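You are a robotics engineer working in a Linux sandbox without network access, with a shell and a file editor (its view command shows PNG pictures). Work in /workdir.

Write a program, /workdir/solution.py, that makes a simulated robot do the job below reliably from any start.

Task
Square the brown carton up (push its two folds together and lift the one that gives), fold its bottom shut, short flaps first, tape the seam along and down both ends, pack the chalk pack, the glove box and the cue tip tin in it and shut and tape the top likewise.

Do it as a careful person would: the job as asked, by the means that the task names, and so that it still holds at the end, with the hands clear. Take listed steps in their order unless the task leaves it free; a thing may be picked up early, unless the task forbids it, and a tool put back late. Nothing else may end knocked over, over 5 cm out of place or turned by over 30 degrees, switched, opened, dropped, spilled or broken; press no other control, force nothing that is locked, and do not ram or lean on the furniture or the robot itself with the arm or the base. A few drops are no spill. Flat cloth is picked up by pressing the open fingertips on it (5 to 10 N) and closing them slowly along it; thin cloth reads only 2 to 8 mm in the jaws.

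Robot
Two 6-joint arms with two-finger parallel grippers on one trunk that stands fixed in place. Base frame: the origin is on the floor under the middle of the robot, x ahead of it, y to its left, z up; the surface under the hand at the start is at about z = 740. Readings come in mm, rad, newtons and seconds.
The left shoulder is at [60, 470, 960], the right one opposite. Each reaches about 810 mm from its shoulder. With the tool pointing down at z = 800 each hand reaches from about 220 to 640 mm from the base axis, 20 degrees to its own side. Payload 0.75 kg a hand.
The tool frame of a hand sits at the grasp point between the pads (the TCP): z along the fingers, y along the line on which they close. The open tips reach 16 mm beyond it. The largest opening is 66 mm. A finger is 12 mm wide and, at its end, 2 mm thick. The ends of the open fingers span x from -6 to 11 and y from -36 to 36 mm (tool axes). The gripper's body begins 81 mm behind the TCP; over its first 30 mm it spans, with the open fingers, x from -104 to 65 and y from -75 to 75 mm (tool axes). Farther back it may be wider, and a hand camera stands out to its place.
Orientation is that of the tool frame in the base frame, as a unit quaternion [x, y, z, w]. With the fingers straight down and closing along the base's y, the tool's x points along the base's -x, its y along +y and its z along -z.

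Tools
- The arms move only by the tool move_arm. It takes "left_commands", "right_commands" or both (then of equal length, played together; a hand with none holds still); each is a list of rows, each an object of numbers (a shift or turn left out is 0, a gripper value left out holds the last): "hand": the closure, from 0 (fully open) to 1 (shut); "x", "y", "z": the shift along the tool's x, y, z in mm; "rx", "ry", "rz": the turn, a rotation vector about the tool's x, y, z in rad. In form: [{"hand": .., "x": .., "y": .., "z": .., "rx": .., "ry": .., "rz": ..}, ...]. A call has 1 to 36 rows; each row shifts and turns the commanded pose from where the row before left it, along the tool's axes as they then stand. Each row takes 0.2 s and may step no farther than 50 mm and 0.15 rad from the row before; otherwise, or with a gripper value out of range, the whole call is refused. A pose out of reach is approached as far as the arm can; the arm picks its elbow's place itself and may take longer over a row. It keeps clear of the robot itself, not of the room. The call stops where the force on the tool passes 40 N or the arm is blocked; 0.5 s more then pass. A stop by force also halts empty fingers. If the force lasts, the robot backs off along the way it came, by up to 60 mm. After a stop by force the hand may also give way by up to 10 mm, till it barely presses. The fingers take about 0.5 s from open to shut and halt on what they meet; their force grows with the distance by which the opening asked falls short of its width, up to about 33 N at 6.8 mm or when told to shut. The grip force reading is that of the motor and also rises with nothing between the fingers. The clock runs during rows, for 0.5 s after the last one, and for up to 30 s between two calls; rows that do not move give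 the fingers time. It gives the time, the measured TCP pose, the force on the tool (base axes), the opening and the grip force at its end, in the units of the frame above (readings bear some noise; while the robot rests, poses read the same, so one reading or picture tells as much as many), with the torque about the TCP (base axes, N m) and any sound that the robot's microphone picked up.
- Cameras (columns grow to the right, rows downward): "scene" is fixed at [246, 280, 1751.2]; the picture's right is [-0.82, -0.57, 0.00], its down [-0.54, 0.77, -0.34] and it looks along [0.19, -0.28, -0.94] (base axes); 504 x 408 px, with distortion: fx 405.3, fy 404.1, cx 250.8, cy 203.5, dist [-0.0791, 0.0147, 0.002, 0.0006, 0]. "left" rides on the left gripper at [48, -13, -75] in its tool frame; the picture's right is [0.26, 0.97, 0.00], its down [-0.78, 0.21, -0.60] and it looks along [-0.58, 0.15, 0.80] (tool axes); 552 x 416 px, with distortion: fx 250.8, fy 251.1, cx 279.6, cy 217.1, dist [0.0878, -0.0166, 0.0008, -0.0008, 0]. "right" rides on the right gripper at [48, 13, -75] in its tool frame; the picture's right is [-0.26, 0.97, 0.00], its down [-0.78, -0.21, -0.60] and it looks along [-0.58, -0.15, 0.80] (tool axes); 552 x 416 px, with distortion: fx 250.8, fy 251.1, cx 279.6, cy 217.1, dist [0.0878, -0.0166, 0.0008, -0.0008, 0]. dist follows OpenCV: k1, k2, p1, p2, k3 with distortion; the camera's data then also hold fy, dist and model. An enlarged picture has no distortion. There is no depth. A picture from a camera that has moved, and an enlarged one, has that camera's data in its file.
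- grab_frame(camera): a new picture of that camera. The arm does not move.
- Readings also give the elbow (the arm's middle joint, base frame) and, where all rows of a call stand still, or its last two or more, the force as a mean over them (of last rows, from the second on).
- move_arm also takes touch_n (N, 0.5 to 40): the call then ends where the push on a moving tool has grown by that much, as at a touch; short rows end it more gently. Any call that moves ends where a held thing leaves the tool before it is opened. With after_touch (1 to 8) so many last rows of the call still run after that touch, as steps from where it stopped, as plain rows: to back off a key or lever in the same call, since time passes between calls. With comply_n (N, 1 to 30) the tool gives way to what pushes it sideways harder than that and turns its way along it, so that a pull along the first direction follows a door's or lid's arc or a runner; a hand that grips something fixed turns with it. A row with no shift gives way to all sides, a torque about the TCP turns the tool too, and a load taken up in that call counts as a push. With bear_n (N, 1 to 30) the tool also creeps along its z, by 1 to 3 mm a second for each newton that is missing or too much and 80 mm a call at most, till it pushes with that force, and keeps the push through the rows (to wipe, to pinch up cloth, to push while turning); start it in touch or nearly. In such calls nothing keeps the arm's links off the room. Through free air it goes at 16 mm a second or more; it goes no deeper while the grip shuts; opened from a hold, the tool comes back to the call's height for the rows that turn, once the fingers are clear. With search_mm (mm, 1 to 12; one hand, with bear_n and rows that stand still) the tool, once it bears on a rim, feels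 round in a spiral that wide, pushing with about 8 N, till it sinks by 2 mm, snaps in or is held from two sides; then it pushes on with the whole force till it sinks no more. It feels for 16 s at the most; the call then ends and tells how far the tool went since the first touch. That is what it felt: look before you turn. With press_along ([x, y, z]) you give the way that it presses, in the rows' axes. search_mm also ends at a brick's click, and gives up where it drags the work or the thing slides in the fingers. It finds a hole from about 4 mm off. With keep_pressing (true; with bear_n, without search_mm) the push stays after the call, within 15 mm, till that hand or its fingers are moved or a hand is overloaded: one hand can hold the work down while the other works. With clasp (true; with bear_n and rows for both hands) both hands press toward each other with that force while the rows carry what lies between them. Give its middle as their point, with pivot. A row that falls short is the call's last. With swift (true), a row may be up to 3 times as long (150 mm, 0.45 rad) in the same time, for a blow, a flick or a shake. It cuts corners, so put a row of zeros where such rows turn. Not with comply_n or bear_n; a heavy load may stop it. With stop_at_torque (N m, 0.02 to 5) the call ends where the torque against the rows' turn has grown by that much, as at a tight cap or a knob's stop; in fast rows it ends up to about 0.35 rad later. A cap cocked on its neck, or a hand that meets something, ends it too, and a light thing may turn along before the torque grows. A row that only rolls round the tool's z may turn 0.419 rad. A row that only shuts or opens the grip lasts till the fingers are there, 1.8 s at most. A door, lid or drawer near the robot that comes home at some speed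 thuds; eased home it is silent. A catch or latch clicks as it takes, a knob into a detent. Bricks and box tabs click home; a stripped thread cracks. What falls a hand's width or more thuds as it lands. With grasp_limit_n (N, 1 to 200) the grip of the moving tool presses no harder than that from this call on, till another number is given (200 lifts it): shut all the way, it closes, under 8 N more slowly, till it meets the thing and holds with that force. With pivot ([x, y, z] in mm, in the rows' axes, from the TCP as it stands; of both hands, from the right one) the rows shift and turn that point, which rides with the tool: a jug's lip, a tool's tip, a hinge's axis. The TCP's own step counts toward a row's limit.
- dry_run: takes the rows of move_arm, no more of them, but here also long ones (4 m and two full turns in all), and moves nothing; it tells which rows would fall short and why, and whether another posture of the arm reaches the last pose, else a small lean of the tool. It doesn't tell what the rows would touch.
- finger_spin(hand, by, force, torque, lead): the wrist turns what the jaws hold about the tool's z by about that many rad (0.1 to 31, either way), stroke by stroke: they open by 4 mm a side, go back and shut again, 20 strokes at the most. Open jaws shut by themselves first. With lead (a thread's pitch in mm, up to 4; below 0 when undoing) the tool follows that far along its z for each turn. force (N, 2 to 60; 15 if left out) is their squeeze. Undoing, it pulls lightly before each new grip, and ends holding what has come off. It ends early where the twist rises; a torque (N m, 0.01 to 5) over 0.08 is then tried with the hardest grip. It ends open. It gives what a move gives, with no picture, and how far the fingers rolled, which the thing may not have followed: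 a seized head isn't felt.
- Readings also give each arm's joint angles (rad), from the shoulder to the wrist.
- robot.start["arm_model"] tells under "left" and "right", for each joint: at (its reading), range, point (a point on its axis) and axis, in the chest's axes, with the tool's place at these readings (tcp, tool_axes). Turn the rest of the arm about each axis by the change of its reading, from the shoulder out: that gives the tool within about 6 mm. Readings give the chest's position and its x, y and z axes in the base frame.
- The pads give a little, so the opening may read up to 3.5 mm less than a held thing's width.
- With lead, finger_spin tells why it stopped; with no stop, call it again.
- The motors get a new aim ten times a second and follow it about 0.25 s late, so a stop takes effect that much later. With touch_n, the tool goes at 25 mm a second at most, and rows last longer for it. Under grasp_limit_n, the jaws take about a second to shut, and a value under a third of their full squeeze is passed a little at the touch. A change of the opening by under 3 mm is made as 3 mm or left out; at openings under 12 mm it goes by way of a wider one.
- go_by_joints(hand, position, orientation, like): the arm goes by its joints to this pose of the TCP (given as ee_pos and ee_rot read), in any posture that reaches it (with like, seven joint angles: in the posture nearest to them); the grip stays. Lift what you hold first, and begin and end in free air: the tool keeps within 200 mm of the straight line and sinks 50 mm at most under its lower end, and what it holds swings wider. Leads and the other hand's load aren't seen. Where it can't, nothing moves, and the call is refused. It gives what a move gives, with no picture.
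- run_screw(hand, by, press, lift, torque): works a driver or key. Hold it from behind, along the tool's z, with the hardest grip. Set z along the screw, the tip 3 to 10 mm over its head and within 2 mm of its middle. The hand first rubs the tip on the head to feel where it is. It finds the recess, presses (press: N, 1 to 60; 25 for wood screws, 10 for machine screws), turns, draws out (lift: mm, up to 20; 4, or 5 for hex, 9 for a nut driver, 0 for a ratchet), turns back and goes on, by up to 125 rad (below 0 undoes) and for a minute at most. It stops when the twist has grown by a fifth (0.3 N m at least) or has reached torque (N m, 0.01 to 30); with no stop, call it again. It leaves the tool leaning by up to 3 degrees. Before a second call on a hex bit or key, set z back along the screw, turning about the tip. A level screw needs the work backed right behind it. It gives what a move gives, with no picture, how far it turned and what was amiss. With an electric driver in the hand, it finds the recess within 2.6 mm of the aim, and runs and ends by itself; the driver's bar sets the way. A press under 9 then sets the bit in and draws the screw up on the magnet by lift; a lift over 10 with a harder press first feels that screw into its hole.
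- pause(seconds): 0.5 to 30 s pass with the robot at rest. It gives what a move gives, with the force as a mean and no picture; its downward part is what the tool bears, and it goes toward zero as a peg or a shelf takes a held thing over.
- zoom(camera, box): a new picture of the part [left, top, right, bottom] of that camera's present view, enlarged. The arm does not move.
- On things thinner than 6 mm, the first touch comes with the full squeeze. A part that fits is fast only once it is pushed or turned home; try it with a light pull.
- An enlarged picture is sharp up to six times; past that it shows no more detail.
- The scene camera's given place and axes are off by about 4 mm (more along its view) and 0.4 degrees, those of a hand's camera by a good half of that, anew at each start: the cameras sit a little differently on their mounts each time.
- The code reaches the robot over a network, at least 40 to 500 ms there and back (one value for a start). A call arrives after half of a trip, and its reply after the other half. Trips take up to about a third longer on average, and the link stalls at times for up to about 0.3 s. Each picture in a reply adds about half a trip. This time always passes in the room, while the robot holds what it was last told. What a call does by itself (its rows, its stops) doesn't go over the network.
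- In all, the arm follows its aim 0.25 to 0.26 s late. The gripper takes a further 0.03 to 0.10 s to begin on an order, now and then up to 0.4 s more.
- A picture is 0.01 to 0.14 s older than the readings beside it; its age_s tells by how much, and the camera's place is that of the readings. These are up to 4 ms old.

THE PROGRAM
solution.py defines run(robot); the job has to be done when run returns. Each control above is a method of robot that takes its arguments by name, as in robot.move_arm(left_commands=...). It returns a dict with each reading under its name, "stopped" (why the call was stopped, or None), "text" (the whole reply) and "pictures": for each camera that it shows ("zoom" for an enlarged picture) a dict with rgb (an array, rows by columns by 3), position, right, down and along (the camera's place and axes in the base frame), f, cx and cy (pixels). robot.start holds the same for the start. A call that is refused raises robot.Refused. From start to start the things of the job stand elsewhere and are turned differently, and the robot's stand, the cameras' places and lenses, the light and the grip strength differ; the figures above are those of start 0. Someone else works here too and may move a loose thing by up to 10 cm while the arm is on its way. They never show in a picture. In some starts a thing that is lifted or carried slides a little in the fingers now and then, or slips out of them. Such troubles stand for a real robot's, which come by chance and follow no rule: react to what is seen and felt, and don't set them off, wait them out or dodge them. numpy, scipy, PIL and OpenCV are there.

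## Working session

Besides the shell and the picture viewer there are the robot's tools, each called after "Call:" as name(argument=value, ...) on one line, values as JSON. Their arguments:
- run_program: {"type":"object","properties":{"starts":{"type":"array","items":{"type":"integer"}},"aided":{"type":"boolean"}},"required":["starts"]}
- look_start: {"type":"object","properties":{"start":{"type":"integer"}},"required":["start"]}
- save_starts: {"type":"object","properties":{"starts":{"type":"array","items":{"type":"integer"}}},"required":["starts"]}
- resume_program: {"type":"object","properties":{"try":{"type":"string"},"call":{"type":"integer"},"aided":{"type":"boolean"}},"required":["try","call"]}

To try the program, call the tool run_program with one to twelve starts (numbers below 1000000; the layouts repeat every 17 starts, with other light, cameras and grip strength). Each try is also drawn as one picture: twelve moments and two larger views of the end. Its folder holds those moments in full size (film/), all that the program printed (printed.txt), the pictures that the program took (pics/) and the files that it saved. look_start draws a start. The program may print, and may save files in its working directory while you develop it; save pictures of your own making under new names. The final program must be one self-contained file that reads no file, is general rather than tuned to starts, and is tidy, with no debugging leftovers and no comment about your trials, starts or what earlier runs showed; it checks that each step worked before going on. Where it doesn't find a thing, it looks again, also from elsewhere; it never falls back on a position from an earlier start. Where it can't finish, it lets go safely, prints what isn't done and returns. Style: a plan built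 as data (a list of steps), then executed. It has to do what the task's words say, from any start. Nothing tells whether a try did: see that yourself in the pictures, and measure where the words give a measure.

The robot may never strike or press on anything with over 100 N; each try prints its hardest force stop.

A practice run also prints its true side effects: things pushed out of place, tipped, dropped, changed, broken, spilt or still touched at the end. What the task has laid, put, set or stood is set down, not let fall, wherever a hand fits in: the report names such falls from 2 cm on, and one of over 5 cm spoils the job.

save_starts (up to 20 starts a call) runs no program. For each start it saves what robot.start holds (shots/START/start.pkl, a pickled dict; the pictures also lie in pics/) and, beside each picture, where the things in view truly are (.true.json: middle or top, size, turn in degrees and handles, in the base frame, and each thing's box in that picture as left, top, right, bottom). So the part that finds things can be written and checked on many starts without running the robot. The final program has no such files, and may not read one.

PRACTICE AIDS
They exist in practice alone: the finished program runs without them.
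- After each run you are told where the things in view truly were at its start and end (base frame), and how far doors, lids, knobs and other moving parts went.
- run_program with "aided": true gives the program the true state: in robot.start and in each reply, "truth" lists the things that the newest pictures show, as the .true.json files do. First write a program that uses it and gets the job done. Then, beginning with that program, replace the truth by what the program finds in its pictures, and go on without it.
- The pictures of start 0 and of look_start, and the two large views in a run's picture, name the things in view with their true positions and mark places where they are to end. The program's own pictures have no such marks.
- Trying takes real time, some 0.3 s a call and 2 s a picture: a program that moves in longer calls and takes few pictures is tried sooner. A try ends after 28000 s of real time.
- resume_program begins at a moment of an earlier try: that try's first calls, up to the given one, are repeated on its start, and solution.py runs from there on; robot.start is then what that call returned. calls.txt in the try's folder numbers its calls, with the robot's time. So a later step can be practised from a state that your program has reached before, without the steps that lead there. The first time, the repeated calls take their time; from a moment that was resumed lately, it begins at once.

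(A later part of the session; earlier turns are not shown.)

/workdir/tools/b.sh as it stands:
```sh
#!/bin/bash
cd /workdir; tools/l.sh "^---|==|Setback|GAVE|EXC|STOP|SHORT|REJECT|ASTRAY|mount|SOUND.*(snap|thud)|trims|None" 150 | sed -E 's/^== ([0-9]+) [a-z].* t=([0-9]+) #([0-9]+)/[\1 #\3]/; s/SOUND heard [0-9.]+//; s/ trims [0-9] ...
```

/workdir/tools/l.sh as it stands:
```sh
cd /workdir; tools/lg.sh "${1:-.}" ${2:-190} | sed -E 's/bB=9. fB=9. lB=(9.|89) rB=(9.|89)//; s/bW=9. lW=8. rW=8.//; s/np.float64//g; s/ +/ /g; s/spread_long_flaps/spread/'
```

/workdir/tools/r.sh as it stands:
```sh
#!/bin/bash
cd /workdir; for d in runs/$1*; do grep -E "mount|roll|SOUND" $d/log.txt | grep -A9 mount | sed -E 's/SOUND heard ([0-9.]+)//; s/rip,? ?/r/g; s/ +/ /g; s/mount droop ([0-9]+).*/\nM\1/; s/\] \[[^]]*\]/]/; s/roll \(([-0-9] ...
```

Call:
run_program(starts=[69,74,75,76,77,78,79,80,81,82], aided=true)

```text
start 69: the program ran to its end; ended at 914 s after 506 calls; force stops 0; side effects: none; picture: runs/099_start69/film.png
truly, at the start (base frame, mm): brown carton middle [384.0, -36.0, 742.0], turned -93.0 degrees; chalk pack middle [556.0, 271.0, 753.0], turned -160.0 degrees; brown carton inside top [340.0, -34.0, 818.0], turned -93.0 degrees; glove box middle [427.0, 231.0, 756.0], turned -108.0 degrees; cue tip tin middle [411.0, 334.0, 752.0], turned -95.0 degrees; brown carton left wall middle [386.0, -1.0, 748.0], turned to 2.0 degrees (shut 90.0, open 0.0); brown carton front bottom flap middle [296.0, -32.0, 742.0], turned to 0.0 degrees (shut 90.0, open 0.0); brown carton left bottom flap middle [301.0, 3.0, 748.0], turned to 0.0 degrees (shut 90.0, open 0.0); brown carton back wall middle [378.0, -186.0, 751.0], turned to 178.0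 degrees (shut 90.0, open 0.0); brown carton back bottom flap middle [289.0, -182.0, 751.0], turned to 0.0 degrees (shut 90.0, open 0.0); brown carton front top flap middle [473.0, -40.0, 742.0], turned to 0.0 degrees (shut 90.0, open 0.0); brown carton left top flap middle [471.0, -5.0, 748.0], turned to 0.0 degrees (shut 90.0, open 0.0); brown carton back top flap middle [467.0, -190.0, 751.0], turned to 0.0 degrees (shut 90.0, open 0.0); red tape gun middle [423.0, -438.0, 769.0], turned -12.0 degrees
truly, at the end (base frame, mm): brown carton middle [397.0, -183.0, 792.0], turned -171.0 degrees; brown carton front top flap middle [391.0, -145.0, 843.0], turned to 90.3 degrees (shut 90.0, open 0.0); brown carton right top flap middle [308.0, -118.0, 839.0], turned to 90.1 degrees (shut 90.0, open 0.0); brown carton back top flap middle [372.0, -70.0, 843.0], turned to 90.3 degrees (shut 90.0, open 0.0); brown carton left top flap middle [454.0, -97.0, 839.0], turned to 90.0 degrees (shut 90.0, open 0.0); brown carton right wall middle [271.0, -126.0, 792.0], turned to 87.4 degrees (shut 90.0, open 0.0); brown carton back wall middle [366.0, -32.0, 792.0], turned to 92.6 degrees (shut 90.0, open 0.0); brown carton left wall middle [492.0, -90.0, 792.0], turned to 87.4 degrees (shut 90.0, open 0.0)
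truly, parts that move: brown carton left wall turns from 90 (shut) to 0 (open) degrees: 2 at the start, 2 to 135 on the way, 87.4 at the end; brown carton front bottom flap turns from 90 (shut) to 0 (open) degrees: 0 at the start, -1.8 to 90.3 on the way, 90 at the end; brown carton left bottom flap turns from 90 (shut) to 0 (open) degrees: 0 at the start, 0 to 150.2 on the way, 89.7 at the end; brown carton back wall turns from 90 (shut) to 0 (open) degrees: 178 at the start, 45 to 178 on the way, 92.6 at the end; brown carton back bottom flap turns from 90 (shut) to 0 (open) degrees: 0 at the start, 0 to 90.3 on the way, 90 at the end; brown carton front top flap turns from 90 (shut) to 0 (open) degrees: 0 at the start, -49.1 to 90.3 on the way, 90.3 at the end; brown carton left top flap turns from 90 (shut) to 0 (open) degrees: 0 at the start, 0 to 151.2 on the way, 90 at the end; brown carton back top flap turns from 90 (shut) to 0 (open) degrees: 0 at the start, -48.8 to 90.3 on the way, 90.3 at the end

start 74: the program ran to its end; ended at 887 s after 488 calls; force stops 0; side effects: none; picture: runs/099_start74/film.png
truly, at the start (base frame, mm): brown carton middle [455.0, -55.0, 742.0], turned -90.0 degrees; chalk pack middle [668.0, 146.0, 753.0], turned 9.0 degrees; brown carton inside top [410.0, -55.0, 818.0], turned -90.0 degrees; glove box middle [440.0, 253.0, 756.0], turned 138.0 degrees; cue tip tin middle [547.0, 111.0, 752.0], turned -84.0 degrees; brown carton back bottom flap middle [366.0, -205.0, 751.0], turned to 0.0 degrees (shut 90.0, open 0.0); brown carton back wall middle [455.0, -205.0, 751.0], turned to 178.0 degrees (shut 90.0, open 0.0); brown carton right bottom flap middle [370.0, -240.0, 744.0], turned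 to -0.0 degrees (shut 90.0, open 0.0); brown carton right wall middle [455.0, -240.0, 744.0], turned to 2.0 degrees (shut 90.0, open 0.0); brown carton front bottom flap middle [366.0, -55.0, 742.0], turned to 0.0 degrees (shut 90.0, open 0.0); brown carton left bottom flap middle [370.0, -20.0, 748.0], turned to 0.0 degrees (shut 90.0, open 0.0); brown carton back top flap middle [544.0, -205.0, 751.0], turned to 0.0 degrees (shut 90.0, open 0.0); brown carton left wall middle [455.0, -20.0, 748.0], turned to 2.0 degrees (shut 90.0, open 0.0); brown carton right top flap middle [540.0, -240.0, 744.0], turned to -0.0 degrees (shut 90.0, open 0.0); brown carton front top flap middle [544.0, -55.0, 742.0], turned to 0.0 degrees (shut 90.0, open 0.0); brown carton left top flap middle [540.0, -20.0, 748.0], turned to 0.0 degrees (shut 90.0, open 0.0)
truly, at the end (base frame, mm): brown carton middle [389.0, -191.0, 792.0], turned -174.0 degrees; brown carton front top flap middle [385.0, -153.0, 843.0], turned to 90.3 degrees (shut 90.0, open 0.0); brown carton right top flap middle [305.0, -122.0, 839.0], turned to 90.0 degrees (shut 90.0, open 0.0); brown carton back top flap middle [371.0, -77.0, 843.0], turned to 90.3 degrees (shut 90.0, open 0.0); brown carton left top flap middle [451.0, -109.0, 839.0], turned to 90.1 degrees (shut 90.0, open 0.0); brown carton right wall middle [267.0, -127.0, 792.0], turned to 87.4 degrees (shut 90.0, open 0.0); brown carton back wall middle [367.0, -39.0, 792.0], turned to 92.6 degrees (shut 90.0, open 0.0); brown carton front bottom flap middle [385.0, -153.0, 742.0], turned to 90.0 degrees (shut 90.0, open 0.0); brown carton left wall middle [489.0, -104.0, 792.0], turned to 87.4 degrees (shut 90.0, open 0.0)
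truly, parts that move: brown carton back bottom flap turns from 90 (shut) to 0 (open) degrees: 0 at the start, 0 to 90.3 on the way, 90 at the end; brown carton back wall turns from 90 (shut) to 0 (open) degrees: 178 at the start, 45.2 to 178 on the way, 92.6 at the end; brown carton right bottom flap turns from 90 (shut) to 0 (open) degrees: -0 at the start, -0 to 149.8 on the way, 89.7 at the end; brown carton right wall turns from 90 (shut) to 0 (open) degrees: 2 at the start, 2 to 134.8 on the way, 87.4 at the end; brown carton front bottom flap turns from 90 (shut) to 0 (open) degrees: 0 at the start, -1.8 to 90.3 on the way, 90 at the end; brown carton left bottom flap turns from 90 (shut) to 0 (open) degrees: 0 at the start, 0 to 149.5 on the way, 89.7 at the end; brown carton back top flap turns from 90 (shut) to 0 (open) degrees: 0 at the start, -50.2 to 90.3 on the way, 90.3 at the end; brown carton left wall turns from 90 (shut) to 0 (open) degrees: 2 at the start, 2 to 134.8 on the way, 87.4 at the end

start 75: the program ran to its end; ended at 662 s after 369 calls; force stops 0; side effects: none; picture: runs/099_start75/film.png
truly, at the start (base frame, mm): brown carton middle [344.0, -6.0, 742.0], turned -88.0 degrees; chalk pack middle [432.0, 296.0, 753.0], turned -161.0 degrees; brown carton inside top [300.0, -8.0, 818.0], turned -88.0 degrees; glove box middle [658.0, 180.0, 756.0], turned 106.0 degrees; cue tip tin middle [549.0, -10.0, 752.0], turned -177.0 degrees; brown carton back wall middle [350.0, -156.0, 751.0], turned to 178.0 degrees (shut 90.0, open 0.0); brown carton left wall middle [343.0, 29.0, 748.0], turned to 2.0 degrees (shut 90.0, open 0.0); brown carton front top flap middle [433.0, -3.0, 742.0], turned to 0.0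 degrees (shut 90.0, open 0.0); brown carton back top flap middle [439.0, -152.0, 751.0], turned to 0.0 degrees (shut 90.0, open 0.0); brown carton left top flap middle [428.0, 32.0, 748.0], turned to 0.0 degrees (shut 90.0, open 0.0); brown carton front bottom flap middle [256.0, -9.0, 742.0], turned to 0.0 degrees (shut 90.0, open 0.0); brown carton back bottom flap middle [261.0, -159.0, 751.0], turned to 0.0 degrees (shut 90.0, open 0.0); brown carton left bottom flap middle [258.0, 26.0, 748.0], turned to 0.0 degrees (shut 90.0, open 0.0); red tape gun middle [437.0, -422.0, 769.0], turned 0.0 degrees
truly, at the end (base frame, mm): brown carton middle [351.0, -211.0, 866.0], turned -4.0 degrees; chalk pack middle [432.0, 296.0, 753.0], turned -161.0 degrees; brown carton inside top [356.0, -135.0, 911.0], turned -4.0 degrees; glove box middle [517.0, 408.0, 756.0], turned 120.0 degrees; cue tip tin middle [517.0, 228.0, 752.0], turned 153.0 degrees; brown carton back bottom flap middle [366.0, -89.0, 940.0], turned to 52.6 degrees (shut 90.0, open 0.0); brown carton left bottom flap middle [286.0, -132.0, 914.0], turned to 89.1 degrees (shut 90.0, open 0.0); brown carton front bottom flap middle [353.0, -181.0, 940.0], turned to 52.8 degrees (shut 90.0, open 0.0); brown carton left wall middle [248.0, -128.0, 866.0], turned to 87.4 degrees (shut 90.0, open 0.0); brown carton right bottom flap middle [433.0, -138.0, 914.0], turned to 89.5 degrees (shut 90.0, open 0.0); brown carton back wall middle [368.0, -58.0, 866.0], turned to 92.6 degrees (shut 90.0, open 0.0); red tape gun middle [441.0, -425.0, 769.0], turned -2.0 degrees; brown carton left top flap middle [248.0, -128.0, 782.0], turned to -0.0 degrees (shut 90.0, open 0.0); brown carton back top flap middle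 [368.0, -59.0, 778.0], turned to 1.2 degrees (shut 90.0, open 0.0); brown carton front top flap middle [351.0, -211.0, 778.0], turned to 0.9 degrees (shut 90.0, open 0.0); brown carton right top flap middle [471.0, -142.0, 782.0], turned to -0.0 degrees (shut 90.0, open 0.0)
truly, parts that move: brown carton back wall turns from 90 (shut) to 0 (open) degrees: 178 at the start, 45 to 178 on the way, 92.6 at the end; brown carton left wall turns from 90 (shut) to 0 (open) degrees: 2 at the start, 2 to 135 on the way, 87.4 at the end; brown carton front top flap turns from 90 (shut) to 0 (open) degrees: 0 at the start, -0.8 to 5 on the way, 0.9 at the end; brown carton back top flap turns from 90 (shut) to 0 (open) degrees: 0 at the start, -2.1 to 4.3 on the way, 1.2 at the end; brown carton left top flap turns from 90 (shut) to 0 (open) degrees: 0 at the start, 0 to 0 on the way, -0 at the end; brown carton front bottom flap turns from 90 (shut) to 0 (open) degrees: 0 at the start, -1.7 to 90.3 on the way, 52.8 at the end; brown carton back bottom flap turns from 90 (shut) to 0 (open) degrees: 0 at the start, 0 to 90 on the way, 52.6 at the end; brown carton left bottom flap turns from 90 (shut) to 0 (open) degrees: 0 at the start, 0 to 149.7 on the way, 89.1 at the end

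start 76: the program ran to its end; ended at 936 s after 512 calls; force stops 0; side effects: none; picture: runs/099_start76/film.png
truly, at the start (base frame, mm): brown carton middle [455.0, -55.0, 742.0], turned -90.0 degrees; chalk pack middle [616.0, 193.0, 753.0], turned -109.0 degrees; brown carton inside top [410.0, -55.0, 818.0], turned -90.0 degrees; glove box middle [497.0, 154.0, 756.0], turned -129.0 degrees; cue tip tin middle [409.0, 254.0, 752.0], turned 49.0 degrees; brown carton front bottom flap middle [366.0, -55.0, 742.0], turned to 0.0 degrees (shut 90.0, open 0.0); brown carton left bottom flap middle [370.0, -20.0, 748.0], turned to 0.0 degrees (shut 90.0, open 0.0); brown carton back bottom flap middle [366.0, -205.0, 751.0], turned to 0.0 degrees (shut 90.0, open 0.0); brown carton left wall middle [455.0, -20.0, 748.0], turned to 2.0 degrees (shut 90.0, open 0.0); brown carton right bottom flap middle [370.0, -240.0, 744.0], turned to -0.0 degrees (shut 90.0, open 0.0); brown carton back wall middle [455.0, -205.0, 751.0], turned to 178.0 degrees (shut 90.0, open 0.0); brown carton right wall middle [455.0, -240.0, 744.0], turned to 2.0 degrees (shut 90.0, open 0.0); brown carton left top flap middle [540.0, -20.0, 748.0], turned to 0.0 degrees (shut 90.0, open 0.0); brown carton front top flap middle [544.0, -55.0, 742.0], turned to 0.0 degrees (shut 90.0, open 0.0); brown carton back top flap middle [544.0, -205.0, 751.0], turned to 0.0 degrees (shut 90.0, open 0.0); brown carton right top flap middle [540.0, -240.0, 744.0], turned to -0.0 degrees (shut 90.0, open 0.0)
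truly, at the end (base frame, mm): brown carton middle [382.0, -195.0, 792.0], turned -174.0 degrees; brown carton front top flap middle [378.0, -157.0, 843.0], turned to 90.3 degrees (shut 90.0, open 0.0); brown carton right top flap middle [298.0, -125.0, 839.0], turned to 90.0 degrees (shut 90.0, open 0.0); brown carton back top flap middle [364.0, -81.0, 843.0], turned to 90.3 degrees (shut 90.0, open 0.0); brown carton left top flap middle [445.0, -113.0, 839.0], turned to 90.2 degrees (shut 90.0, open 0.0); brown carton right wall middle [260.0, -130.0, 792.0], turned to 87.4 degrees (shut 90.0, open 0.0); brown carton back wall middle [361.0, -43.0, 792.0], turned to 92.6 degrees (shut 90.0, open 0.0); brown carton front bottom flap middle [378.0, -157.0, 742.0], turned to 90.0 degrees (shut 90.0, open 0.0); brown carton left wall middle [483.0, -108.0, 792.0], turned to 87.4 degrees (shut 90.0, open 0.0)
truly, parts that move: brown carton front bottom flap turns from 90 (shut) to 0 (open) degrees: 0 at the start, -1.3 to 90.3 on the way, 90 at the end; brown carton left bottom flap turns from 90 (shut) to 0 (open) degrees: 0 at the start, 0 to 149.9 on the way, 89.7 at the end; brown carton back bottom flap turns from 90 (shut) to 0 (open) degrees: 0 at the start, 0 to 90.3 on the way, 90 at the end; brown carton left wall turns from 90 (shut) to 0 (open) degrees: 2 at the start, 2 to 135 on the way, 87.4 at the end; brown carton right bottom flap turns from 90 (shut) to 0 (open) degrees: -0 at the start, -0 to 150 on the way, 89.7 at the end; brown carton back wall turns from 90 (shut) to 0 (open) degrees: 178 at the start, 45 to 178 on the way, 92.6 at the end; brown carton right wall turns from 90 (shut) to 0 (open) degrees: 2 at the start, 2 to 135 on the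 way, 87.4 at the end; brown carton left top flap turns from 90 (shut) to 0 (open) degrees: 0 at the start, 0 to 150.7 on the way, 90.2 at the end

start 77: the program ran to its end; ended at 1079 s after 503 calls; force stops 0; side effects: none; picture: runs/099_start77/film.png
truly, at the start (base frame, mm): brown carton middle [419.0, -29.0, 742.0], turned -76.0 degrees; chalk pack middle [553.0, 288.0, 753.0], turned -11.0 degrees; brown carton inside top [376.0, -40.0, 818.0], turned -76.0 degrees; glove box middle [359.0, 341.0, 756.0], turned 113.0 degrees; cue tip tin middle [397.0, 142.0, 752.0], turned -5.0 degrees; brown carton front bottom flap middle [333.0, -51.0, 742.0], turned to 0.0 degrees (shut 90.0, open 0.0); brown carton left bottom flap middle [328.0, -16.0, 748.0], turned to 0.0 degrees (shut 90.0, open 0.0); brown carton left wall middle [410.0, 5.0, 748.0], turned to 2.0 degrees (shut 90.0, open 0.0); brown carton back bottom flap middle [370.0, -196.0, 751.0], turned to 0.0 degrees (shut 90.0, open 0.0); brown carton back wall middle [456.0, -174.0, 751.0], turned to 178.0 degrees (shut 90.0, open 0.0); brown carton left top flap middle [493.0, 26.0, 748.0], turned to 0.0 degrees (shut 90.0, open 0.0); brown carton front top flap middle [505.0, -7.0, 742.0], turned to 0.0 degrees (shut 90.0, open 0.0); brown carton back top flap middle [542.0, -153.0, 751.0], turned to 0.0 degrees (shut 90.0, open 0.0); red tape gun middle [505.0, -353.0, 769.0], turned -4.0 degrees
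truly, at the end (base frame, mm): brown carton middle [392.0, -195.0, 792.0], turned -174.0 degrees; brown carton front top flap middle [388.0, -157.0, 843.0], turned to 90.3 degrees (shut 90.0, open 0.0); brown carton right top flap middle [308.0, -125.0, 839.0], turned to 90.0 degrees (shut 90.0, open 0.0); brown carton back top flap middle [374.0, -81.0, 843.0], turned to 90.3 degrees (shut 90.0, open 0.0); brown carton left top flap middle [454.0, -113.0, 839.0], turned to 90.2 degrees (shut 90.0, open 0.0); brown carton right wall middle [270.0, -131.0, 792.0], turned to 87.4 degrees (shut 90.0, open 0.0); brown carton back wall middle [370.0, -43.0, 792.0], turned to 92.6 degrees (shut 90.0, open 0.0); brown carton front bottom flap middle [388.0, -157.0, 742.0], turned to 90.0 degrees (shut 90.0, open 0.0); brown carton left wall middle [492.0, -107.0, 792.0], turned to 87.4 degrees (shut 90.0, open 0.0)
truly, parts that move: brown carton front bottom flap turns from 90 (shut) to 0 (open) degrees: 0 at the start, -1.8 to 90.3 on the way, 90 at the end; brown carton left bottom flap turns from 90 (shut) to 0 (open) degrees: 0 at the start, 0 to 150.3 on the way, 89.7 at the end; brown carton left wall turns from 90 (shut) to 0 (open) degrees: 2 at the start, 2 to 135 on the way, 87.4 at the end; brown carton back bottom flap turns from 90 (shut) to 0 (open) degrees: 0 at the start, 0 to 90.3 on the way, 90 at the end; brown carton back wall turns from 90 (shut) to 0 (open) degrees: 178 at the start, 45 to 178 on the way, 92.6 at the end; brown carton left top flap turns from 90 (shut) to 0 (open) degrees: 0 at the start, 0 to 151 on the way, 90.2 at the end; brown carton front top flap turns from 90 (shut) to 0 (open) degrees: 0 at the start, -45.8 to 90.3 on the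 way, 90.3 at the end; brown carton back top flap turns from 90 (shut) to 0 (open) degrees: 0 at the start, -46 to 90.3 on the way, 90.3 at the end

start 78: the program ran to its end; ended at 876 s after 469 calls; force stops 0; side effects: none; picture: runs/099_start78/film.png
truly, at the start (base frame, mm): brown carton middle [330.0, -53.0, 742.0], turned -79.0 degrees; chalk pack middle [542.0, 228.0, 753.0], turned -133.0 degrees; brown carton inside top [287.0, -62.0, 818.0], turned -79.0 degrees; glove box middle [420.0, 133.0, 756.0], turned 118.0 degrees; cue tip tin middle [294.0, 215.0, 752.0], turned -159.0 degrees; brown carton left wall middle [323.0, -19.0, 748.0], turned to 2.0 degrees (shut 90.0, open 0.0); brown carton back wall middle [360.0, -200.0, 751.0], turned to 178.0 degrees (shut 90.0, open 0.0); brown carton left top flap middle [407.0, -2.0, 748.0], turned to 0.0 degrees (shut 90.0, open 0.0); brown carton front top flap middle [417.0, -35.0, 742.0], turned to 0.0 degrees (shut 90.0, open 0.0); brown carton left bottom flap middle [240.0, -35.0, 748.0], turned to 0.0 degrees (shut 90.0, open 0.0); brown carton front bottom flap middle [243.0, -70.0, 742.0], turned to 0.0 degrees (shut 90.0, open 0.0); brown carton back top flap middle [447.0, -182.0, 751.0], turned to 0.0 degrees (shut 90.0, open 0.0); brown carton back bottom flap middle [273.0, -217.0, 751.0], turned to 0.0 degrees (shut 90.0, open 0.0); red tape gun middle [450.0, -455.0, 769.0], turned 19.0 degrees
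truly, at the end (base frame, mm): brown carton middle [369.0, -43.0, 792.0], turned 5.0 degrees; brown carton back top flap middle [386.0, -157.0, 843.0], turned to 90.2 degrees (shut 90.0, open 0.0); brown carton left top flap middle [306.0, -124.0, 839.0], turned to 90.0 degrees (shut 90.0, open 0.0); brown carton front top flap middle [373.0, -81.0, 843.0], turned to 90.3 degrees (shut 90.0, open 0.0); brown carton back wall middle [390.0, -195.0, 792.0], turned to 92.3 degrees (shut 90.0, open 0.0); brown carton right top flap middle [453.0, -113.0, 839.0], turned to 90.0 degrees (shut 90.0, open 0.0); brown carton left wall middle [268.0, -129.0, 792.0], turned to 87.7 degrees (shut 90.0, open 0.0); brown carton right wall middle [491.0, -108.0, 792.0], turned to 87.7 degrees (shut 90.0, open 0.0)
truly, parts that move: brown carton left wall turns from 90 (shut) to 0 (open) degrees: 2 at the start, 2 to 135 on the way, 87.7 at the end; brown carton back wall turns from 90 (shut) to 0 (open) degrees: 178 at the start, 45 to 178 on the way, 92.3 at the end; brown carton left top flap turns from 90 (shut) to 0 (open) degrees: 0 at the start, 0 to 150.9 on the way, 90 at the end; brown carton front top flap turns from 90 (shut) to 0 (open) degrees: 0 at the start, -44.5 to 90.3 on the way, 90.3 at the end; brown carton left bottom flap turns from 90 (shut) to 0 (open) degrees: 0 at the start, 0 to 150.4 on the way, 89.7 at the end; brown carton front bottom flap turns from 90 (shut) to 0 (open) degrees: 0 at the start, -1.8 to 90.3 on the way, 90 at the end; brown carton back top flap turns from 90 (shut) to 0 (open) degrees: 0 at the start, -43.9 to 90.3 on the way, 90.2 at the end; brown carton back bottom flap turns from 90 (shut) to 0 (open) degrees: 0 at the start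, -1.5 to 90.3 on the way, 90 at the end

start 79: the program ran to its end; ended at 950 s after 493 calls; force stops 0; side effects: none; picture: runs/099_start79/film.png
truly, at the start (base frame, mm): brown carton middle [427.0, -50.0, 742.0], turned -80.0 degrees; chalk pack middle [603.0, 145.0, 753.0], turned 176.0 degrees; brown carton inside top [383.0, -57.0, 818.0], turned -80.0 degrees; glove box middle [424.0, 163.0, 756.0], turned -155.0 degrees; cue tip tin middle [281.0, 214.0, 752.0], turned 167.0 degrees; brown carton left bottom flap middle [337.0, -29.0, 748.0], turned to 0.0 degrees (shut 90.0, open 0.0); brown carton front bottom flap middle [339.0, -64.0, 742.0], turned to 0.0 degrees (shut 90.0, open 0.0); brown carton left wall middle [421.0, -15.0, 748.0], turned to 2.0 degrees (shut 90.0, open 0.0); brown carton back bottom flap middle [364.0, -212.0, 751.0], turned to 0.0 degrees (shut 90.0, open 0.0); brown carton right bottom flap middle [374.0, -246.0, 744.0], turned to -0.0 degrees (shut 90.0, open 0.0); brown carton back wall middle [452.0, -197.0, 751.0], turned to 178.0 degrees (shut 90.0, open 0.0); brown carton left top flap middle [505.0, -1.0, 748.0], turned to 0.0 degrees (shut 90.0, open 0.0); brown carton front top flap middle [515.0, -35.0, 742.0], turned to 0.0 degrees (shut 90.0, open 0.0); brown carton right wall middle [458.0, -232.0, 744.0], turned to 2.0 degrees (shut 90.0, open 0.0); brown carton back top flap middle [539.0, -183.0, 751.0], turned to 0.0 degrees (shut 90.0, open 0.0); brown carton right top flap middle [541.0, -218.0, 744.0], turned to -0.0 degrees (shut 90.0, open 0.0)
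truly, at the end (base frame, mm): brown carton middle [358.0, -36.0, 792.0], turned 6.0 degrees; brown carton back top flap middle [375.0, -150.0, 843.0], turned to 90.3 degrees (shut 90.0, open 0.0); brown carton left top flap middle [295.0, -118.0, 839.0], turned to 90.1 degrees (shut 90.0, open 0.0); brown carton front top flap middle [362.0, -74.0, 843.0], turned to 90.3 degrees (shut 90.0, open 0.0); brown carton back wall middle [379.0, -188.0, 792.0], turned to 92.0 degrees (shut 90.0, open 0.0); brown carton right top flap middle [442.0, -106.0, 839.0], turned to 90.0 degrees (shut 90.0, open 0.0); brown carton left wall middle [257.0, -124.0, 792.0], turned to 88.0 degrees (shut 90.0, open 0.0); brown carton back bottom flap middle [375.0, -150.0, 742.0], turned to 90.0 degrees (shut 90.0, open 0.0); brown carton right wall middle [480.0, -101.0, 792.0], turned to 88.0 degrees (shut 90.0, open 0.0)
truly, parts that move: brown carton left bottom flap turns from 90 (shut) to 0 (open) degrees: 0 at the start, 0 to 150 on the way, 89.7 at the end; brown carton front bottom flap turns from 90 (shut) to 0 (open) degrees: 0 at the start, -1.8 to 90.3 on the way, 90 at the end; brown carton left wall turns from 90 (shut) to 0 (open) degrees: 2 at the start, 2 to 135 on the way, 88 at the end; brown carton back bottom flap turns from 90 (shut) to 0 (open) degrees: 0 at the start, -0.4 to 90.3 on the way, 90 at the end; brown carton right bottom flap turns from 90 (shut) to 0 (open) degrees: -0 at the start, -0 to 150 on the way, 89.7 at the end; brown carton back wall turns from 90 (shut) to 0 (open) degrees: 178 at the start, 45 to 178 on the way, 92 at the end; brown carton left top flap turns from 90 (shut) to 0 (open) degrees: 0 at the start, 0 to 150.7 on the way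, 90.1 at the end; brown carton front top flap turns from 90 (shut) to 0 (open) degrees: 0 at the start, -52.3 to 90.3 on the way, 90.3 at the end

start 80: the program ran to its end; ended at 848 s after 448 calls; force stops 0; side effects: none; picture: runs/099_start80/film.png
truly, at the start (base frame, mm): brown carton middle [465.0, -129.0, 742.0], turned -101.0 degrees; chalk pack middle [553.0, 269.0, 753.0], turned -41.0 degrees; brown carton inside top [422.0, -120.0, 818.0], turned -101.0 degrees; glove box middle [413.0, 80.0, 756.0], turned -8.0 degrees; cue tip tin middle [390.0, 192.0, 752.0], turned -8.0 degrees; brown carton front bottom flap middle [378.0, -112.0, 742.0], turned to 0.0 degrees (shut 90.0, open 0.0); brown carton left bottom flap middle [389.0, -78.0, 748.0], turned to 0.0 degrees (shut 90.0, open 0.0); brown carton back bottom flap middle [348.0, -259.0, 751.0], turned to 0.0 degrees (shut 90.0, open 0.0); brown carton left wall middle [472.0, -95.0, 748.0], turned to 2.0 degrees (shut 90.0, open 0.0); brown carton back wall middle [436.0, -276.0, 751.0], turned to 178.0 degrees (shut 90.0, open 0.0); brown carton left top flap middle [555.0, -112.0, 748.0], turned to 0.0 degrees (shut 90.0, open 0.0); brown carton front top flap middle [552.0, -147.0, 742.0], turned to 0.0 degrees (shut 90.0, open 0.0); brown carton back top flap middle [523.0, -294.0, 751.0], turned to 0.0 degrees (shut 90.0, open 0.0)
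truly, at the end (base frame, mm): brown carton middle [361.0, -39.0, 792.0], turned 6.0 degrees; brown carton back top flap middle [379.0, -154.0, 843.0], turned to 90.2 degrees (shut 90.0, open 0.0); brown carton left top flap middle [298.0, -121.0, 839.0], turned to 90.0 degrees (shut 90.0, open 0.0); brown carton front top flap middle [365.0, -77.0, 843.0], turned to 90.3 degrees (shut 90.0, open 0.0); brown carton back wall middle [382.0, -192.0, 792.0], turned to 92.5 degrees (shut 90.0, open 0.0); brown carton right top flap middle [445.0, -110.0, 839.0], turned to 90.1 degrees (shut 90.0, open 0.0); brown carton left wall middle [260.0, -127.0, 792.0], turned to 87.5 degrees (shut 90.0, open 0.0); brown carton right wall middle [483.0, -105.0, 792.0], turned to 87.5 degrees (shut 90.0, open 0.0)
truly, parts that move: brown carton front bottom flap turns from 90 (shut) to 0 (open) degrees: 0 at the start, -1.6 to 90.3 on the way, 90 at the end; brown carton left bottom flap turns from 90 (shut) to 0 (open) degrees: 0 at the start, 0 to 149.9 on the way, 89.7 at the end; brown carton back bottom flap turns from 90 (shut) to 0 (open) degrees: 0 at the start, 0 to 90.3 on the way, 90 at the end; brown carton left wall turns from 90 (shut) to 0 (open) degrees: 2 at the start, 2 to 135 on the way, 87.5 at the end; brown carton back wall turns from 90 (shut) to 0 (open) degrees: 178 at the start, 45 to 178 on the way, 92.5 at the end; brown carton left top flap turns from 90 (shut) to 0 (open) degrees: 0 at the start, 0 to 150.9 on the way, 90 at the end; brown carton front top flap turns from 90 (shut) to 0 (open) degrees: 0 at the start, -50.1 to 90.3 on the way, 90.3 at the end; brown carton back top flap turns from 90 (shut) to 0 (open) degrees: 0 at the start, -44.3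 to 90.3 on the way, 90.2 at the end

start 81: the program ran to its end; ended at 947 s after 476 calls; force stops 0; side effects: none; picture: runs/099_start81/film.png
truly, at the start (base frame, mm): brown carton middle [455.0, -55.0, 742.0], turned -90.0 degrees; chalk pack middle [620.0, 269.0, 753.0], turned -163.0 degrees; brown carton inside top [410.0, -55.0, 818.0], turned -90.0 degrees; glove box middle [552.0, 107.0, 756.0], turned 0.0 degrees; cue tip tin middle [470.0, 214.0, 752.0], turned 68.0 degrees; brown carton front bottom flap middle [366.0, -55.0, 742.0], turned to 0.0 degrees (shut 90.0, open 0.0); brown carton left bottom flap middle [370.0, -20.0, 748.0], turned to 0.0 degrees (shut 90.0, open 0.0); brown carton back bottom flap middle [366.0, -205.0, 751.0], turned to 0.0 degrees (shut 90.0, open 0.0); brown carton left wall middle [455.0, -20.0, 748.0], turned to 2.0 degrees (shut 90.0, open 0.0); brown carton right bottom flap middle [370.0, -240.0, 744.0], turned to -0.0 degrees (shut 90.0, open 0.0); brown carton back wall middle [455.0, -205.0, 751.0], turned to 178.0 degrees (shut 90.0, open 0.0); brown carton right wall middle [455.0, -240.0, 744.0], turned to 2.0 degrees (shut 90.0, open 0.0); brown carton left top flap middle [540.0, -20.0, 748.0], turned to 0.0 degrees (shut 90.0, open 0.0); brown carton front top flap middle [544.0, -55.0, 742.0], turned to 0.0 degrees (shut 90.0, open 0.0); brown carton back top flap middle [544.0, -205.0, 751.0], turned to 0.0 degrees (shut 90.0, open 0.0); brown carton right top flap middle [540.0, -240.0, 744.0], turned to -0.0 degrees (shut 90.0, open 0.0)
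truly, at the end (base frame, mm): brown carton middle [366.0, -37.0, 792.0], turned 7.0 degrees; brown carton back top flap middle [385.0, -151.0, 843.0], turned to 90.2 degrees (shut 90.0, open 0.0); brown carton left top flap middle [304.0, -120.0, 839.0], turned to 90.0 degrees (shut 90.0, open 0.0); brown carton front top flap middle [370.0, -75.0, 843.0], turned to 90.3 degrees (shut 90.0, open 0.0); brown carton back wall middle [390.0, -189.0, 792.0], turned to 92.4 degrees (shut 90.0, open 0.0); brown carton right top flap middle [451.0, -106.0, 839.0], turned to 90.1 degrees (shut 90.0, open 0.0); brown carton left wall middle [267.0, -126.0, 792.0], turned to 87.6 degrees (shut 90.0, open 0.0); brown carton back bottom flap middle [385.0, -151.0, 742.0], turned to 90.0 degrees (shut 90.0, open 0.0); brown carton right wall middle [489.0, -100.0, 792.0], turned to 87.6 degrees (shut 90.0, open 0.0)
truly, parts that move: brown carton front bottom flap turns from 90 (shut) to 0 (open) degrees: 0 at the start, -1.8 to 90.3 on the way, 90 at the end; brown carton left bottom flap turns from 90 (shut) to 0 (open) degrees: 0 at the start, 0 to 150.3 on the way, 89.7 at the end; brown carton back bottom flap turns from 90 (shut) to 0 (open) degrees: 0 at the start, 0 to 90.3 on the way, 90 at the end; brown carton left wall turns from 90 (shut) to 0 (open) degrees: 2 at the start, 2 to 135 on the way, 87.6 at the end; brown carton right bottom flap turns from 90 (shut) to 0 (open) degrees: -0 at the start, -0 to 150.4 on the way, 89.7 at the end; brown carton back wall turns from 90 (shut) to 0 (open) degrees: 178 at the start, 45 to 178 on the way, 92.4 at the end; brown carton right wall turns from 90 (shut) to 0 (open) degrees: 2 at the start, 2 to 135 on the way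, 87.6 at the end; brown carton left top flap turns from 90 (shut) to 0 (open) degrees: 0 at the start, -8.5 to 150.9 on the way, 90 at the end

start 82: the program ran to its end; ended at 802 s after 465 calls; force stops 0; side effects: none; picture: runs/099_start82/film.png
truly, at the start (base frame, mm): brown carton middle [351.0, -79.0, 742.0], turned -67.0 degrees; chalk pack middle [354.0, 232.0, 753.0], turned -168.0 degrees; brown carton inside top [310.0, -96.0, 818.0], turned -67.0 degrees; glove box middle [481.0, 130.0, 756.0], turned 114.0 degrees; cue tip tin middle [527.0, -5.0, 752.0], turned 6.0 degrees; brown carton front bottom flap middle [269.0, -113.0, 742.0], turned to 0.0 degrees (shut 90.0, open 0.0); brown carton left bottom flap middle [260.0, -79.0, 748.0], turned to 0.0 degrees (shut 90.0, open 0.0); brown carton back bottom flap middle [327.0, -252.0, 751.0], turned to 0.0 degrees (shut 90.0, open 0.0); brown carton left wall middle [338.0, -47.0, 748.0], turned to 2.0 degrees (shut 90.0, open 0.0); brown carton back wall middle [409.0, -218.0, 751.0], turned to 178.0 degrees (shut 90.0, open 0.0); brown carton right bottom flap middle [344.0, -283.0, 744.0], turned to -0.0 degrees (shut 90.0, open 0.0); brown carton left top flap middle [416.0, -14.0, 748.0], turned to 0.0 degrees (shut 90.0, open 0.0); brown carton right wall middle [423.0, -250.0, 744.0], turned to 2.0 degrees (shut 90.0, open 0.0); brown carton front top flap middle [434.0, -45.0, 742.0], turned to 0.0 degrees (shut 90.0, open 0.0); brown carton back top flap middle [491.0, -184.0, 751.0], turned to 0.0 degrees (shut 90.0, open 0.0); brown carton right top flap middle [501.0, -218.0, 744.0], turned to -0.0 degrees (shut 90.0, open 0.0)
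truly, at the end (base frame, mm): brown carton middle [392.0, -195.0, 792.0], turned -175.0 degrees; brown carton front top flap middle [388.0, -157.0, 843.0], turned to 90.3 degrees (shut 90.0, open 0.0); brown carton right top flap middle [308.0, -124.0, 839.0], turned to 90.0 degrees (shut 90.0, open 0.0); brown carton back top flap middle [375.0, -81.0, 843.0], turned to 90.3 degrees (shut 90.0, open 0.0); brown carton left top flap middle [455.0, -113.0, 839.0], turned to 90.2 degrees (shut 90.0, open 0.0); brown carton right wall middle [270.0, -129.0, 792.0], turned to 87.4 degrees (shut 90.0, open 0.0); brown carton back wall middle [371.0, -43.0, 792.0], turned to 92.6 degrees (shut 90.0, open 0.0); brown carton front bottom flap middle [388.0, -157.0, 742.0], turned to 90.0 degrees (shut 90.0, open 0.0); brown carton left wall middle [493.0, -108.0, 792.0], turned to 87.4 degrees (shut 90.0, open 0.0)
truly, parts that move: brown carton front bottom flap turns from 90 (shut) to 0 (open) degrees: 0 at the start, -2.8 to 90.3 on the way, 90 at the end; brown carton left bottom flap turns from 90 (shut) to 0 (open) degrees: 0 at the start, 0 to 149.4 on the way, 89.7 at the end; brown carton back bottom flap turns from 90 (shut) to 0 (open) degrees: 0 at the start, -1.5 to 90.3 on the way, 90 at the end; brown carton left wall turns from 90 (shut) to 0 (open) degrees: 2 at the start, 2 to 135 on the way, 87.4 at the end; brown carton back wall turns from 90 (shut) to 0 (open) degrees: 178 at the start, 45 to 178 on the way, 92.6 at the end; brown carton right bottom flap turns from 90 (shut) to 0 (open) degrees: -0 at the start, -0 to 150.3 on the way, 89.7 at the end; brown carton left top flap turns from 90 (shut) to 0 (open) degrees: 0 at the start, 0 to 150.7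 on the way, 90.2 at the end; brown carton right wall turns from 90 (shut) to 0 (open) degrees: 2 at the start, 2 to 135 on the way, 87.4 at the end
```

```bash
cd /workdir; tools/b.sh; tools/r.sh 099
```

```text
00:43:49 
--- runs/099_start69 [0 #0] res 0.20 [1 #83] [2 #89] [3 #111] [4 #125] [5 #139] [6 #166] mount droop 82 @184 n58 s0.88 x-1 snap [7 #199] [8 #207] [9 #215] [10 #233] [11 #247] [12 #271] 
Setback while trying to pack the glove box: the carton has been moved [13 #345] [14 #370] [15 #398] [16 #425] mount droop 78 @443 n62 s0.93 x1 snap [17 #458] 
STOP 829.8 stopped in row 7 (right hand): the held thing left the tool; the commanded pose is now the measured one 
Setback while trying to lay the tape gun down: a move was stopped: stopped in row 7 (right hand): the held thing left the tool; the commanded pose is [18 #494] [19 #502] [20 #505] == end t=914 #506 
--- runs/099_start74 [0 #0] res 0.36 [1 #83] [2 #121] [3 #148] [4 #162] [5 #176] [6 #203] mount droop 75 @224 n75 s1.00 x-3 snap [7 #239] [8 #250] [9 #262] [10 #280] [11 #294] [12 #319] [13 #349] [14 #374] [15 #402] [16 #429] mount droop 76 @450 n79 s0.99 x-1 snap [17 #465] [18 #476] [19 #484] [20 #487] == end t=887 #488 
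--- runs/099_start75 [0 #0] res 0.17 [1 #83] 
STOP 183.4 stopped in row 8 (left hand): the held thing left the tool; the commanded pose is now the measured one 
Setback while trying to clear the work area: a move was stopped: stopped in row 8 (left hand): the held thing left the tool; the commanded pose is now [2 #137] [3 #159] [4 #173] [5 #187] [6 #214] mount droop 77 @232 n80 s0.98 x-0 thud 
STOP 410.4 stopped in row 5 (right hand): the held thing left the tool; the commanded pose is now the measured one 
Setback while trying to tape the bottom: a move was stopped: stopped in row 5 (right hand): the held thing left the tool; the commanded pose is now th tape gun #243 None n57 s0.77 d3.4 err None [636 -139 769] tape gun #246 None n19 s0.53 d6.6 err None [636 -139 769] tape gun #249 None n24 s0.39 d4.2 err None [636 -139 769] tape gun #252 None n27 s0.45 d4.1 err None [636 -139 769] tape gun #255 None n19 s0.42 d3.9 err None [636 -139 769] tape gun #261 None n57 s0.78 d3.1 err None [636 -139 769] tape gun #264 None n20 s0.56 d6.7 err None [636 -139 769] tape gun #267 None n25 s0.41 d4.2 err None [636 -139 769] tape gun #270 None n26 s0.45 d3.5 err None [636 -139 769] tape gun #273 None n15 s0.44 d5.0 err None [636 -139 769] 
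ASTRAY left #306 [-1.3 11.2 14.7] 4.0 [-43 -9 77 -17 88 39] mount droop 78 @324 n77 s0.92 x0 
ASTRAY left #325 [0.2 0.6 36.3] 4.2 [-75 38 47 36 62 128] 
Setback while trying to tape the bottom: the long flaps do not shut 
ASTRAY left #338 [-2.3 11.7 17 ] 4.0 [-43 -9 77 -17 88 39] mount droop 78 @356 n80 s0.94 x-1 
ASTRAY left #357 [0.9 1.6 36.8] 4.0 [-75 39 45 36 62 129] 
Setback while trying to tape the bottom: the long flaps do not shut GAVE UP 
--- runs/099_start76 [0 #0] res 0.19 [1 #83] [2 #129] 
carton #137 [503.7 -52.1 1.1 2 0 0 0 0 ] n34 s0.85 d10.0 REJECT err [48.7 2.9 1.1] bW=178 lW=2 rW=2 [3 #156] [4 #170] [5 #184] [6 #211] mount droop 78 @232 n80 s0.94 x2 snap [7 #247] [8 #257] [9 #269] [10 #287] [11 #301] 
STOP 571.1 stopped in row 6 (left hand): the held thing left the tool; the commanded pose is now the measured one 
Setback while trying to pack the chalk pack: a move was stopped: stopped in row 6 (left hand): the held thing left the tool; the commanded pose is now [12 #344] [13 #373] [14 #398] [15 #426] [16 #453] mount droop 80 @474 n78 s0.94 x4 snap [17 #489] [18 #500] [19 #508] [20 #511] == end t=936 #512 
--- runs/099_start77 [0 #0] res 0.18 [1 #86] [2 #126] [3 #148] 
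carton #155 [414.7 -34 15.4 92 0 0 0 0 ] n48 s0.98 d1.3 REJECT err [-6.3 3 0.4] bW=88 lW=92 rW=92 [4 #167] [5 #181] [6 #208] mount droop 81 @226 n78 s0.94 x0 rip, snap [7 #241] [8 #249] [9 #257] 
carton #265 [358.8 -128.5 -0.9 92.7 90 90 90 90 ] n20 s0.95 d4.3 REJECT err [-1.2 1.8 -0.9] bt=1 [10 #280] [11 #294] [12 #318] [13 #347] [14 #372] [15 #400] 
carton #420 [376 -117.5 6 87.5 -24.3 87 -24.2 87 ] n48 s1.00 d0.8 REJECT err [-9.3 2 1 ] bB=90 fB=90 lB=90 bt=-22 ft=-24 lt=90 rt=89 bW=92 lW=88 rW=8 [16 #432] mount droop 77 @450 n79 s1.00 x1 snap [17 #465] [18 #473] [19 #481] [20 #502] == end t=1079 #503 
--- runs/099_start78 [0 #0] res 0.22 [1 #82] [2 #104] [3 #126] [4 #140] [5 #154] [6 #181] mount droop 77 @202 n80 s1.00 x-0 snap [7 #217] [8 #227] [9 #235] [10 #253] [11 #267] [12 #291] [13 #320] [14 #356] [15 #384] [16 #411] mount droop 79 @432 n79 s0.93 x0 snap, rip, snap, rip, snap [17 #447] [18 #457] [19 #465] [20 #468] == end t=876 #469 
--- runs/099_start79 [0 #0] res 0.22 [1 #82] [2 #138] [3 #160] [4 #174] [5 #188] [6 #215] mount droop 75 @233 n61 s0.97 x2 snap [7 #248] [8 #256] [9 #264] [10 #282] [11 #296] [12 #320] [13 #360] [14 #385] [15 #413] [16 #440] mount droop 75 @458 n61 s0.95 x2 snap [17 #473] [18 #481] [19 #489] [20 #492] == end t=950 #493 
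--- runs/099_start80 [0 #0] 
carton #82 [478.7 -127.9 -12.1 2 0 0 0 0 ] n441 s1.00 d2.5 err None bW=178 lW=2 res 0.22 [1 #82] [2 #104] [3 #126] [4 #140] [5 #154] [6 #181] mount droop 78 @199 n80 s1.00 x-0 snap [7 #214] [8 #222] [9 #230] [10 #248] [11 #262] [12 #286] [13 #315] [14 #340] [15 #368] [16 #395] mount droop 75 @413 n78 s1.00 x-2 snap [17 #428] [18 #436] [19 #444] [20 #447] == end t=848 #448 
--- runs/099_start81 [0 #0] res 0.23 [1 #83] [2 #105] [3 #127] [4 #141] [5 #155] [6 #182] mount droop 76 @203 n80 s1.00 x1 snap [7 #218] [8 #228] [9 #236] [10 #254] [11 #268] [12 #292] [13 #321] [14 #357] [15 #385] 
carton #405 [376.3 -117.6 5.9 87.8 -24.9 81 -23.9 87 ] n41 s1.00 d1.8 REJECT err [1.3 -3.3 -0.1] bt=-24 ft=-22 lt=90 rt=89 bW [16 #417] mount droop 75 @438 n78 s0.97 x6 snap [17 #453] [18 #464] [19 #472] [20 #475] == end t=947 #476 
--- runs/099_start82 [0 #0] res 0.20 [1 #83] [2 #121] [3 #143] [4 #157] [5 #171] [6 #198] mount droop 76 @216 n76 s0.95 x0 snap [7 #231] [8 #239] [9 #247] [10 #265] [11 #279] [12 #303] [13 #332] [14 #357] [15 #385] [16 #412] mount droop 76 @430 n77 s0.96 x-1 snap [17 #445] [18 #453] [19 #461] [20 #464] == end t=802 #465 
099_start69 M82 134 [-0 -1 -1] 21.6 rrrr 65 [-3 -1 -2] 22.4 rrrr -70 [-3 -3 -3 ] 22.6 rr -126 [ 0 -4 -1] 22.8 snap -126 [-4 -0 2] 22.8 -- 
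099_start69 M78 134 [ 0 -2 -0] 21.6 rrrrr 65 [-4 -3 -0] 22.2 rrrr -70 [-6 -5 -2] 22.6 rr -126 [-0 -4 0] 22.8 snap -126 [-4 -0 3 ] 22.8 
099_start74 M75 134 [-0 -2 -1] 21.7 rrrr 65 [-2 -2 0] 22.3 rrrr -70 [-3 -2 -1] 22.5 rr -126 [-2 -0 -0] 22.8 snap -126 [-5 2 2] 22.8 -- 
099_start74 M76 134 [-1 -0 -1 ] 21.7 rrrr 65 [-2 -3 2] 22.0 rrrr -70 [-5 -1 -1] 22.5 rr -126 [-1 -2 -1] 23.0 snap -126 [-4 0 1] 22.8 
099_start75 M77 thud 
099_start75 M78 
099_start75 M78 
099_start76 M78 134 [ 0 -1 -0] 21.7 rrrrr 65 [-3 -1 -0] 22.2 rrrr -70 [-4 -2 -2] 22.6 rr -126 [ 2 -2 1] 22.8 snap -126 [-3 2 3] 22.8 -- 
099_start76 M80 134 [-2 -3 -3] 21.7 rrrr 65 [-3 -2 -0] 22.6 rrrr -70 [-5 -0 -0] 22.6 rr -126 [-0 -3 -1] 23.0 snap -126 [-4 0 0] 23.0 
099_start77 M81 134 [-1 0 0] 21.8 rrrrr 65 [-3 -3 0] 22.3 rrrr -70 [-5 -4 -2 ] 22.4 rr -126 [ 1 -2 0] 22.8 rsnap -126 [-4 2 3] 22.8 -- 
099_start77 M77 134 [0 1 2] 21.8 rrrrr 65 [-1 -1 2] 21.8 rrrr -70 [-4 -0 -0] 22.3 rr -126 [ 1 -1 2] 22.8 snap -126 [-2 1 5] 22.8 
099_start78 M77 134 [-1 2 -2] 21.8 rrrr 65 [-2 -0 -3] 22.8 rrrr -70 [ 0 1 -2] 23.0 rr -126 [-1 0 -3] 23.1 snap -126 [-6 5 -0] 23.1 -- 
099_start78 M79 134 [ 1 1 -1] 21.8 rrrr 65 [-0 0 -2] 23.0 rrrr -70 [-0 2 -2 ] 23.0 rr -126 [-0 0 -4] 23.7 snap, rsnap, rsnap -126 [-3 6 -2] 24.1 
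099_start79 M75 134 [ 0 0 -3] 21.8 rrrrr 65 [-2 0 -1] 22.6 rrrr -70 [-2 1 -2 ] 22.6 rr -126 [-0 1 -2] 22.9 snap -126 [-5 5 0] 22.9 -- 
099_start79 M75 134 [-0 0 -1] 21.8 rrrr 65 [-0 0 0 ] 22.2 rrrr -70 [-2 0 -2] 22.6 rr -126 [ 0 -0 -1] 22.9 snap -126 [-5 4 -2] 22.9 
099_start80 M78 134 [ 0 -0 -0] 21.8 rrrr 65 [-2 -0 0] 22.2 rrrr -70 [-4 -2 -2 ] 22.7 rr -126 [ 1 -0 1] 22.9 snap -126 [-3 4 3] 22.9 -- 
099_start80 M75 134 [ 0 -0 0] 21.8 rrrr 65 [-0 -1 2] 22.0 rrrr -70 [-2 -0 -1] 22.4 rr -126 [-1 -0 -1] 22.9 snap -126 [-6 3 1] 22.9 
099_start81 M76 134 [-1 0 -1] 21.8 rrrr 65 [-2 -1 0] 22.1 rrrr -70 [-5 -0 -2] 22.6 rr -126 [-0 0 -0] 22.9 snap -126 [-5 3 1] 22.7 -- 
099_start81 M75 134 [-0 -0 0] 21.8 rrrrr 65 [-0 -3 2] 21.9 rrrr -70 [-3 -1 -0] 22.2 rr -126 [ 0 -3 2] 22.9 snap -126 [-3 1 1] 22.9 
099_start82 M76 134 [-0 -2 -3] 21.6 rrrr 65 [-1 -3 -1] 22.6 rrrr -70 [-2 -2 -3 ] 22.6 rr -126 [-0 -1 -1] 22.8 snap -126 [-5 2 0] 22.8 -- 
099_start82 M76 134 [ 0 -2 -3] 21.6 rrrrr 65 [-0 -2 0 ] 22.1 rrrr -70 [-4 -1 -2] 22.6 rr -126 [-0 -2 -1] 22.8 snap -126 [-5 1 -1] 22.8 
```

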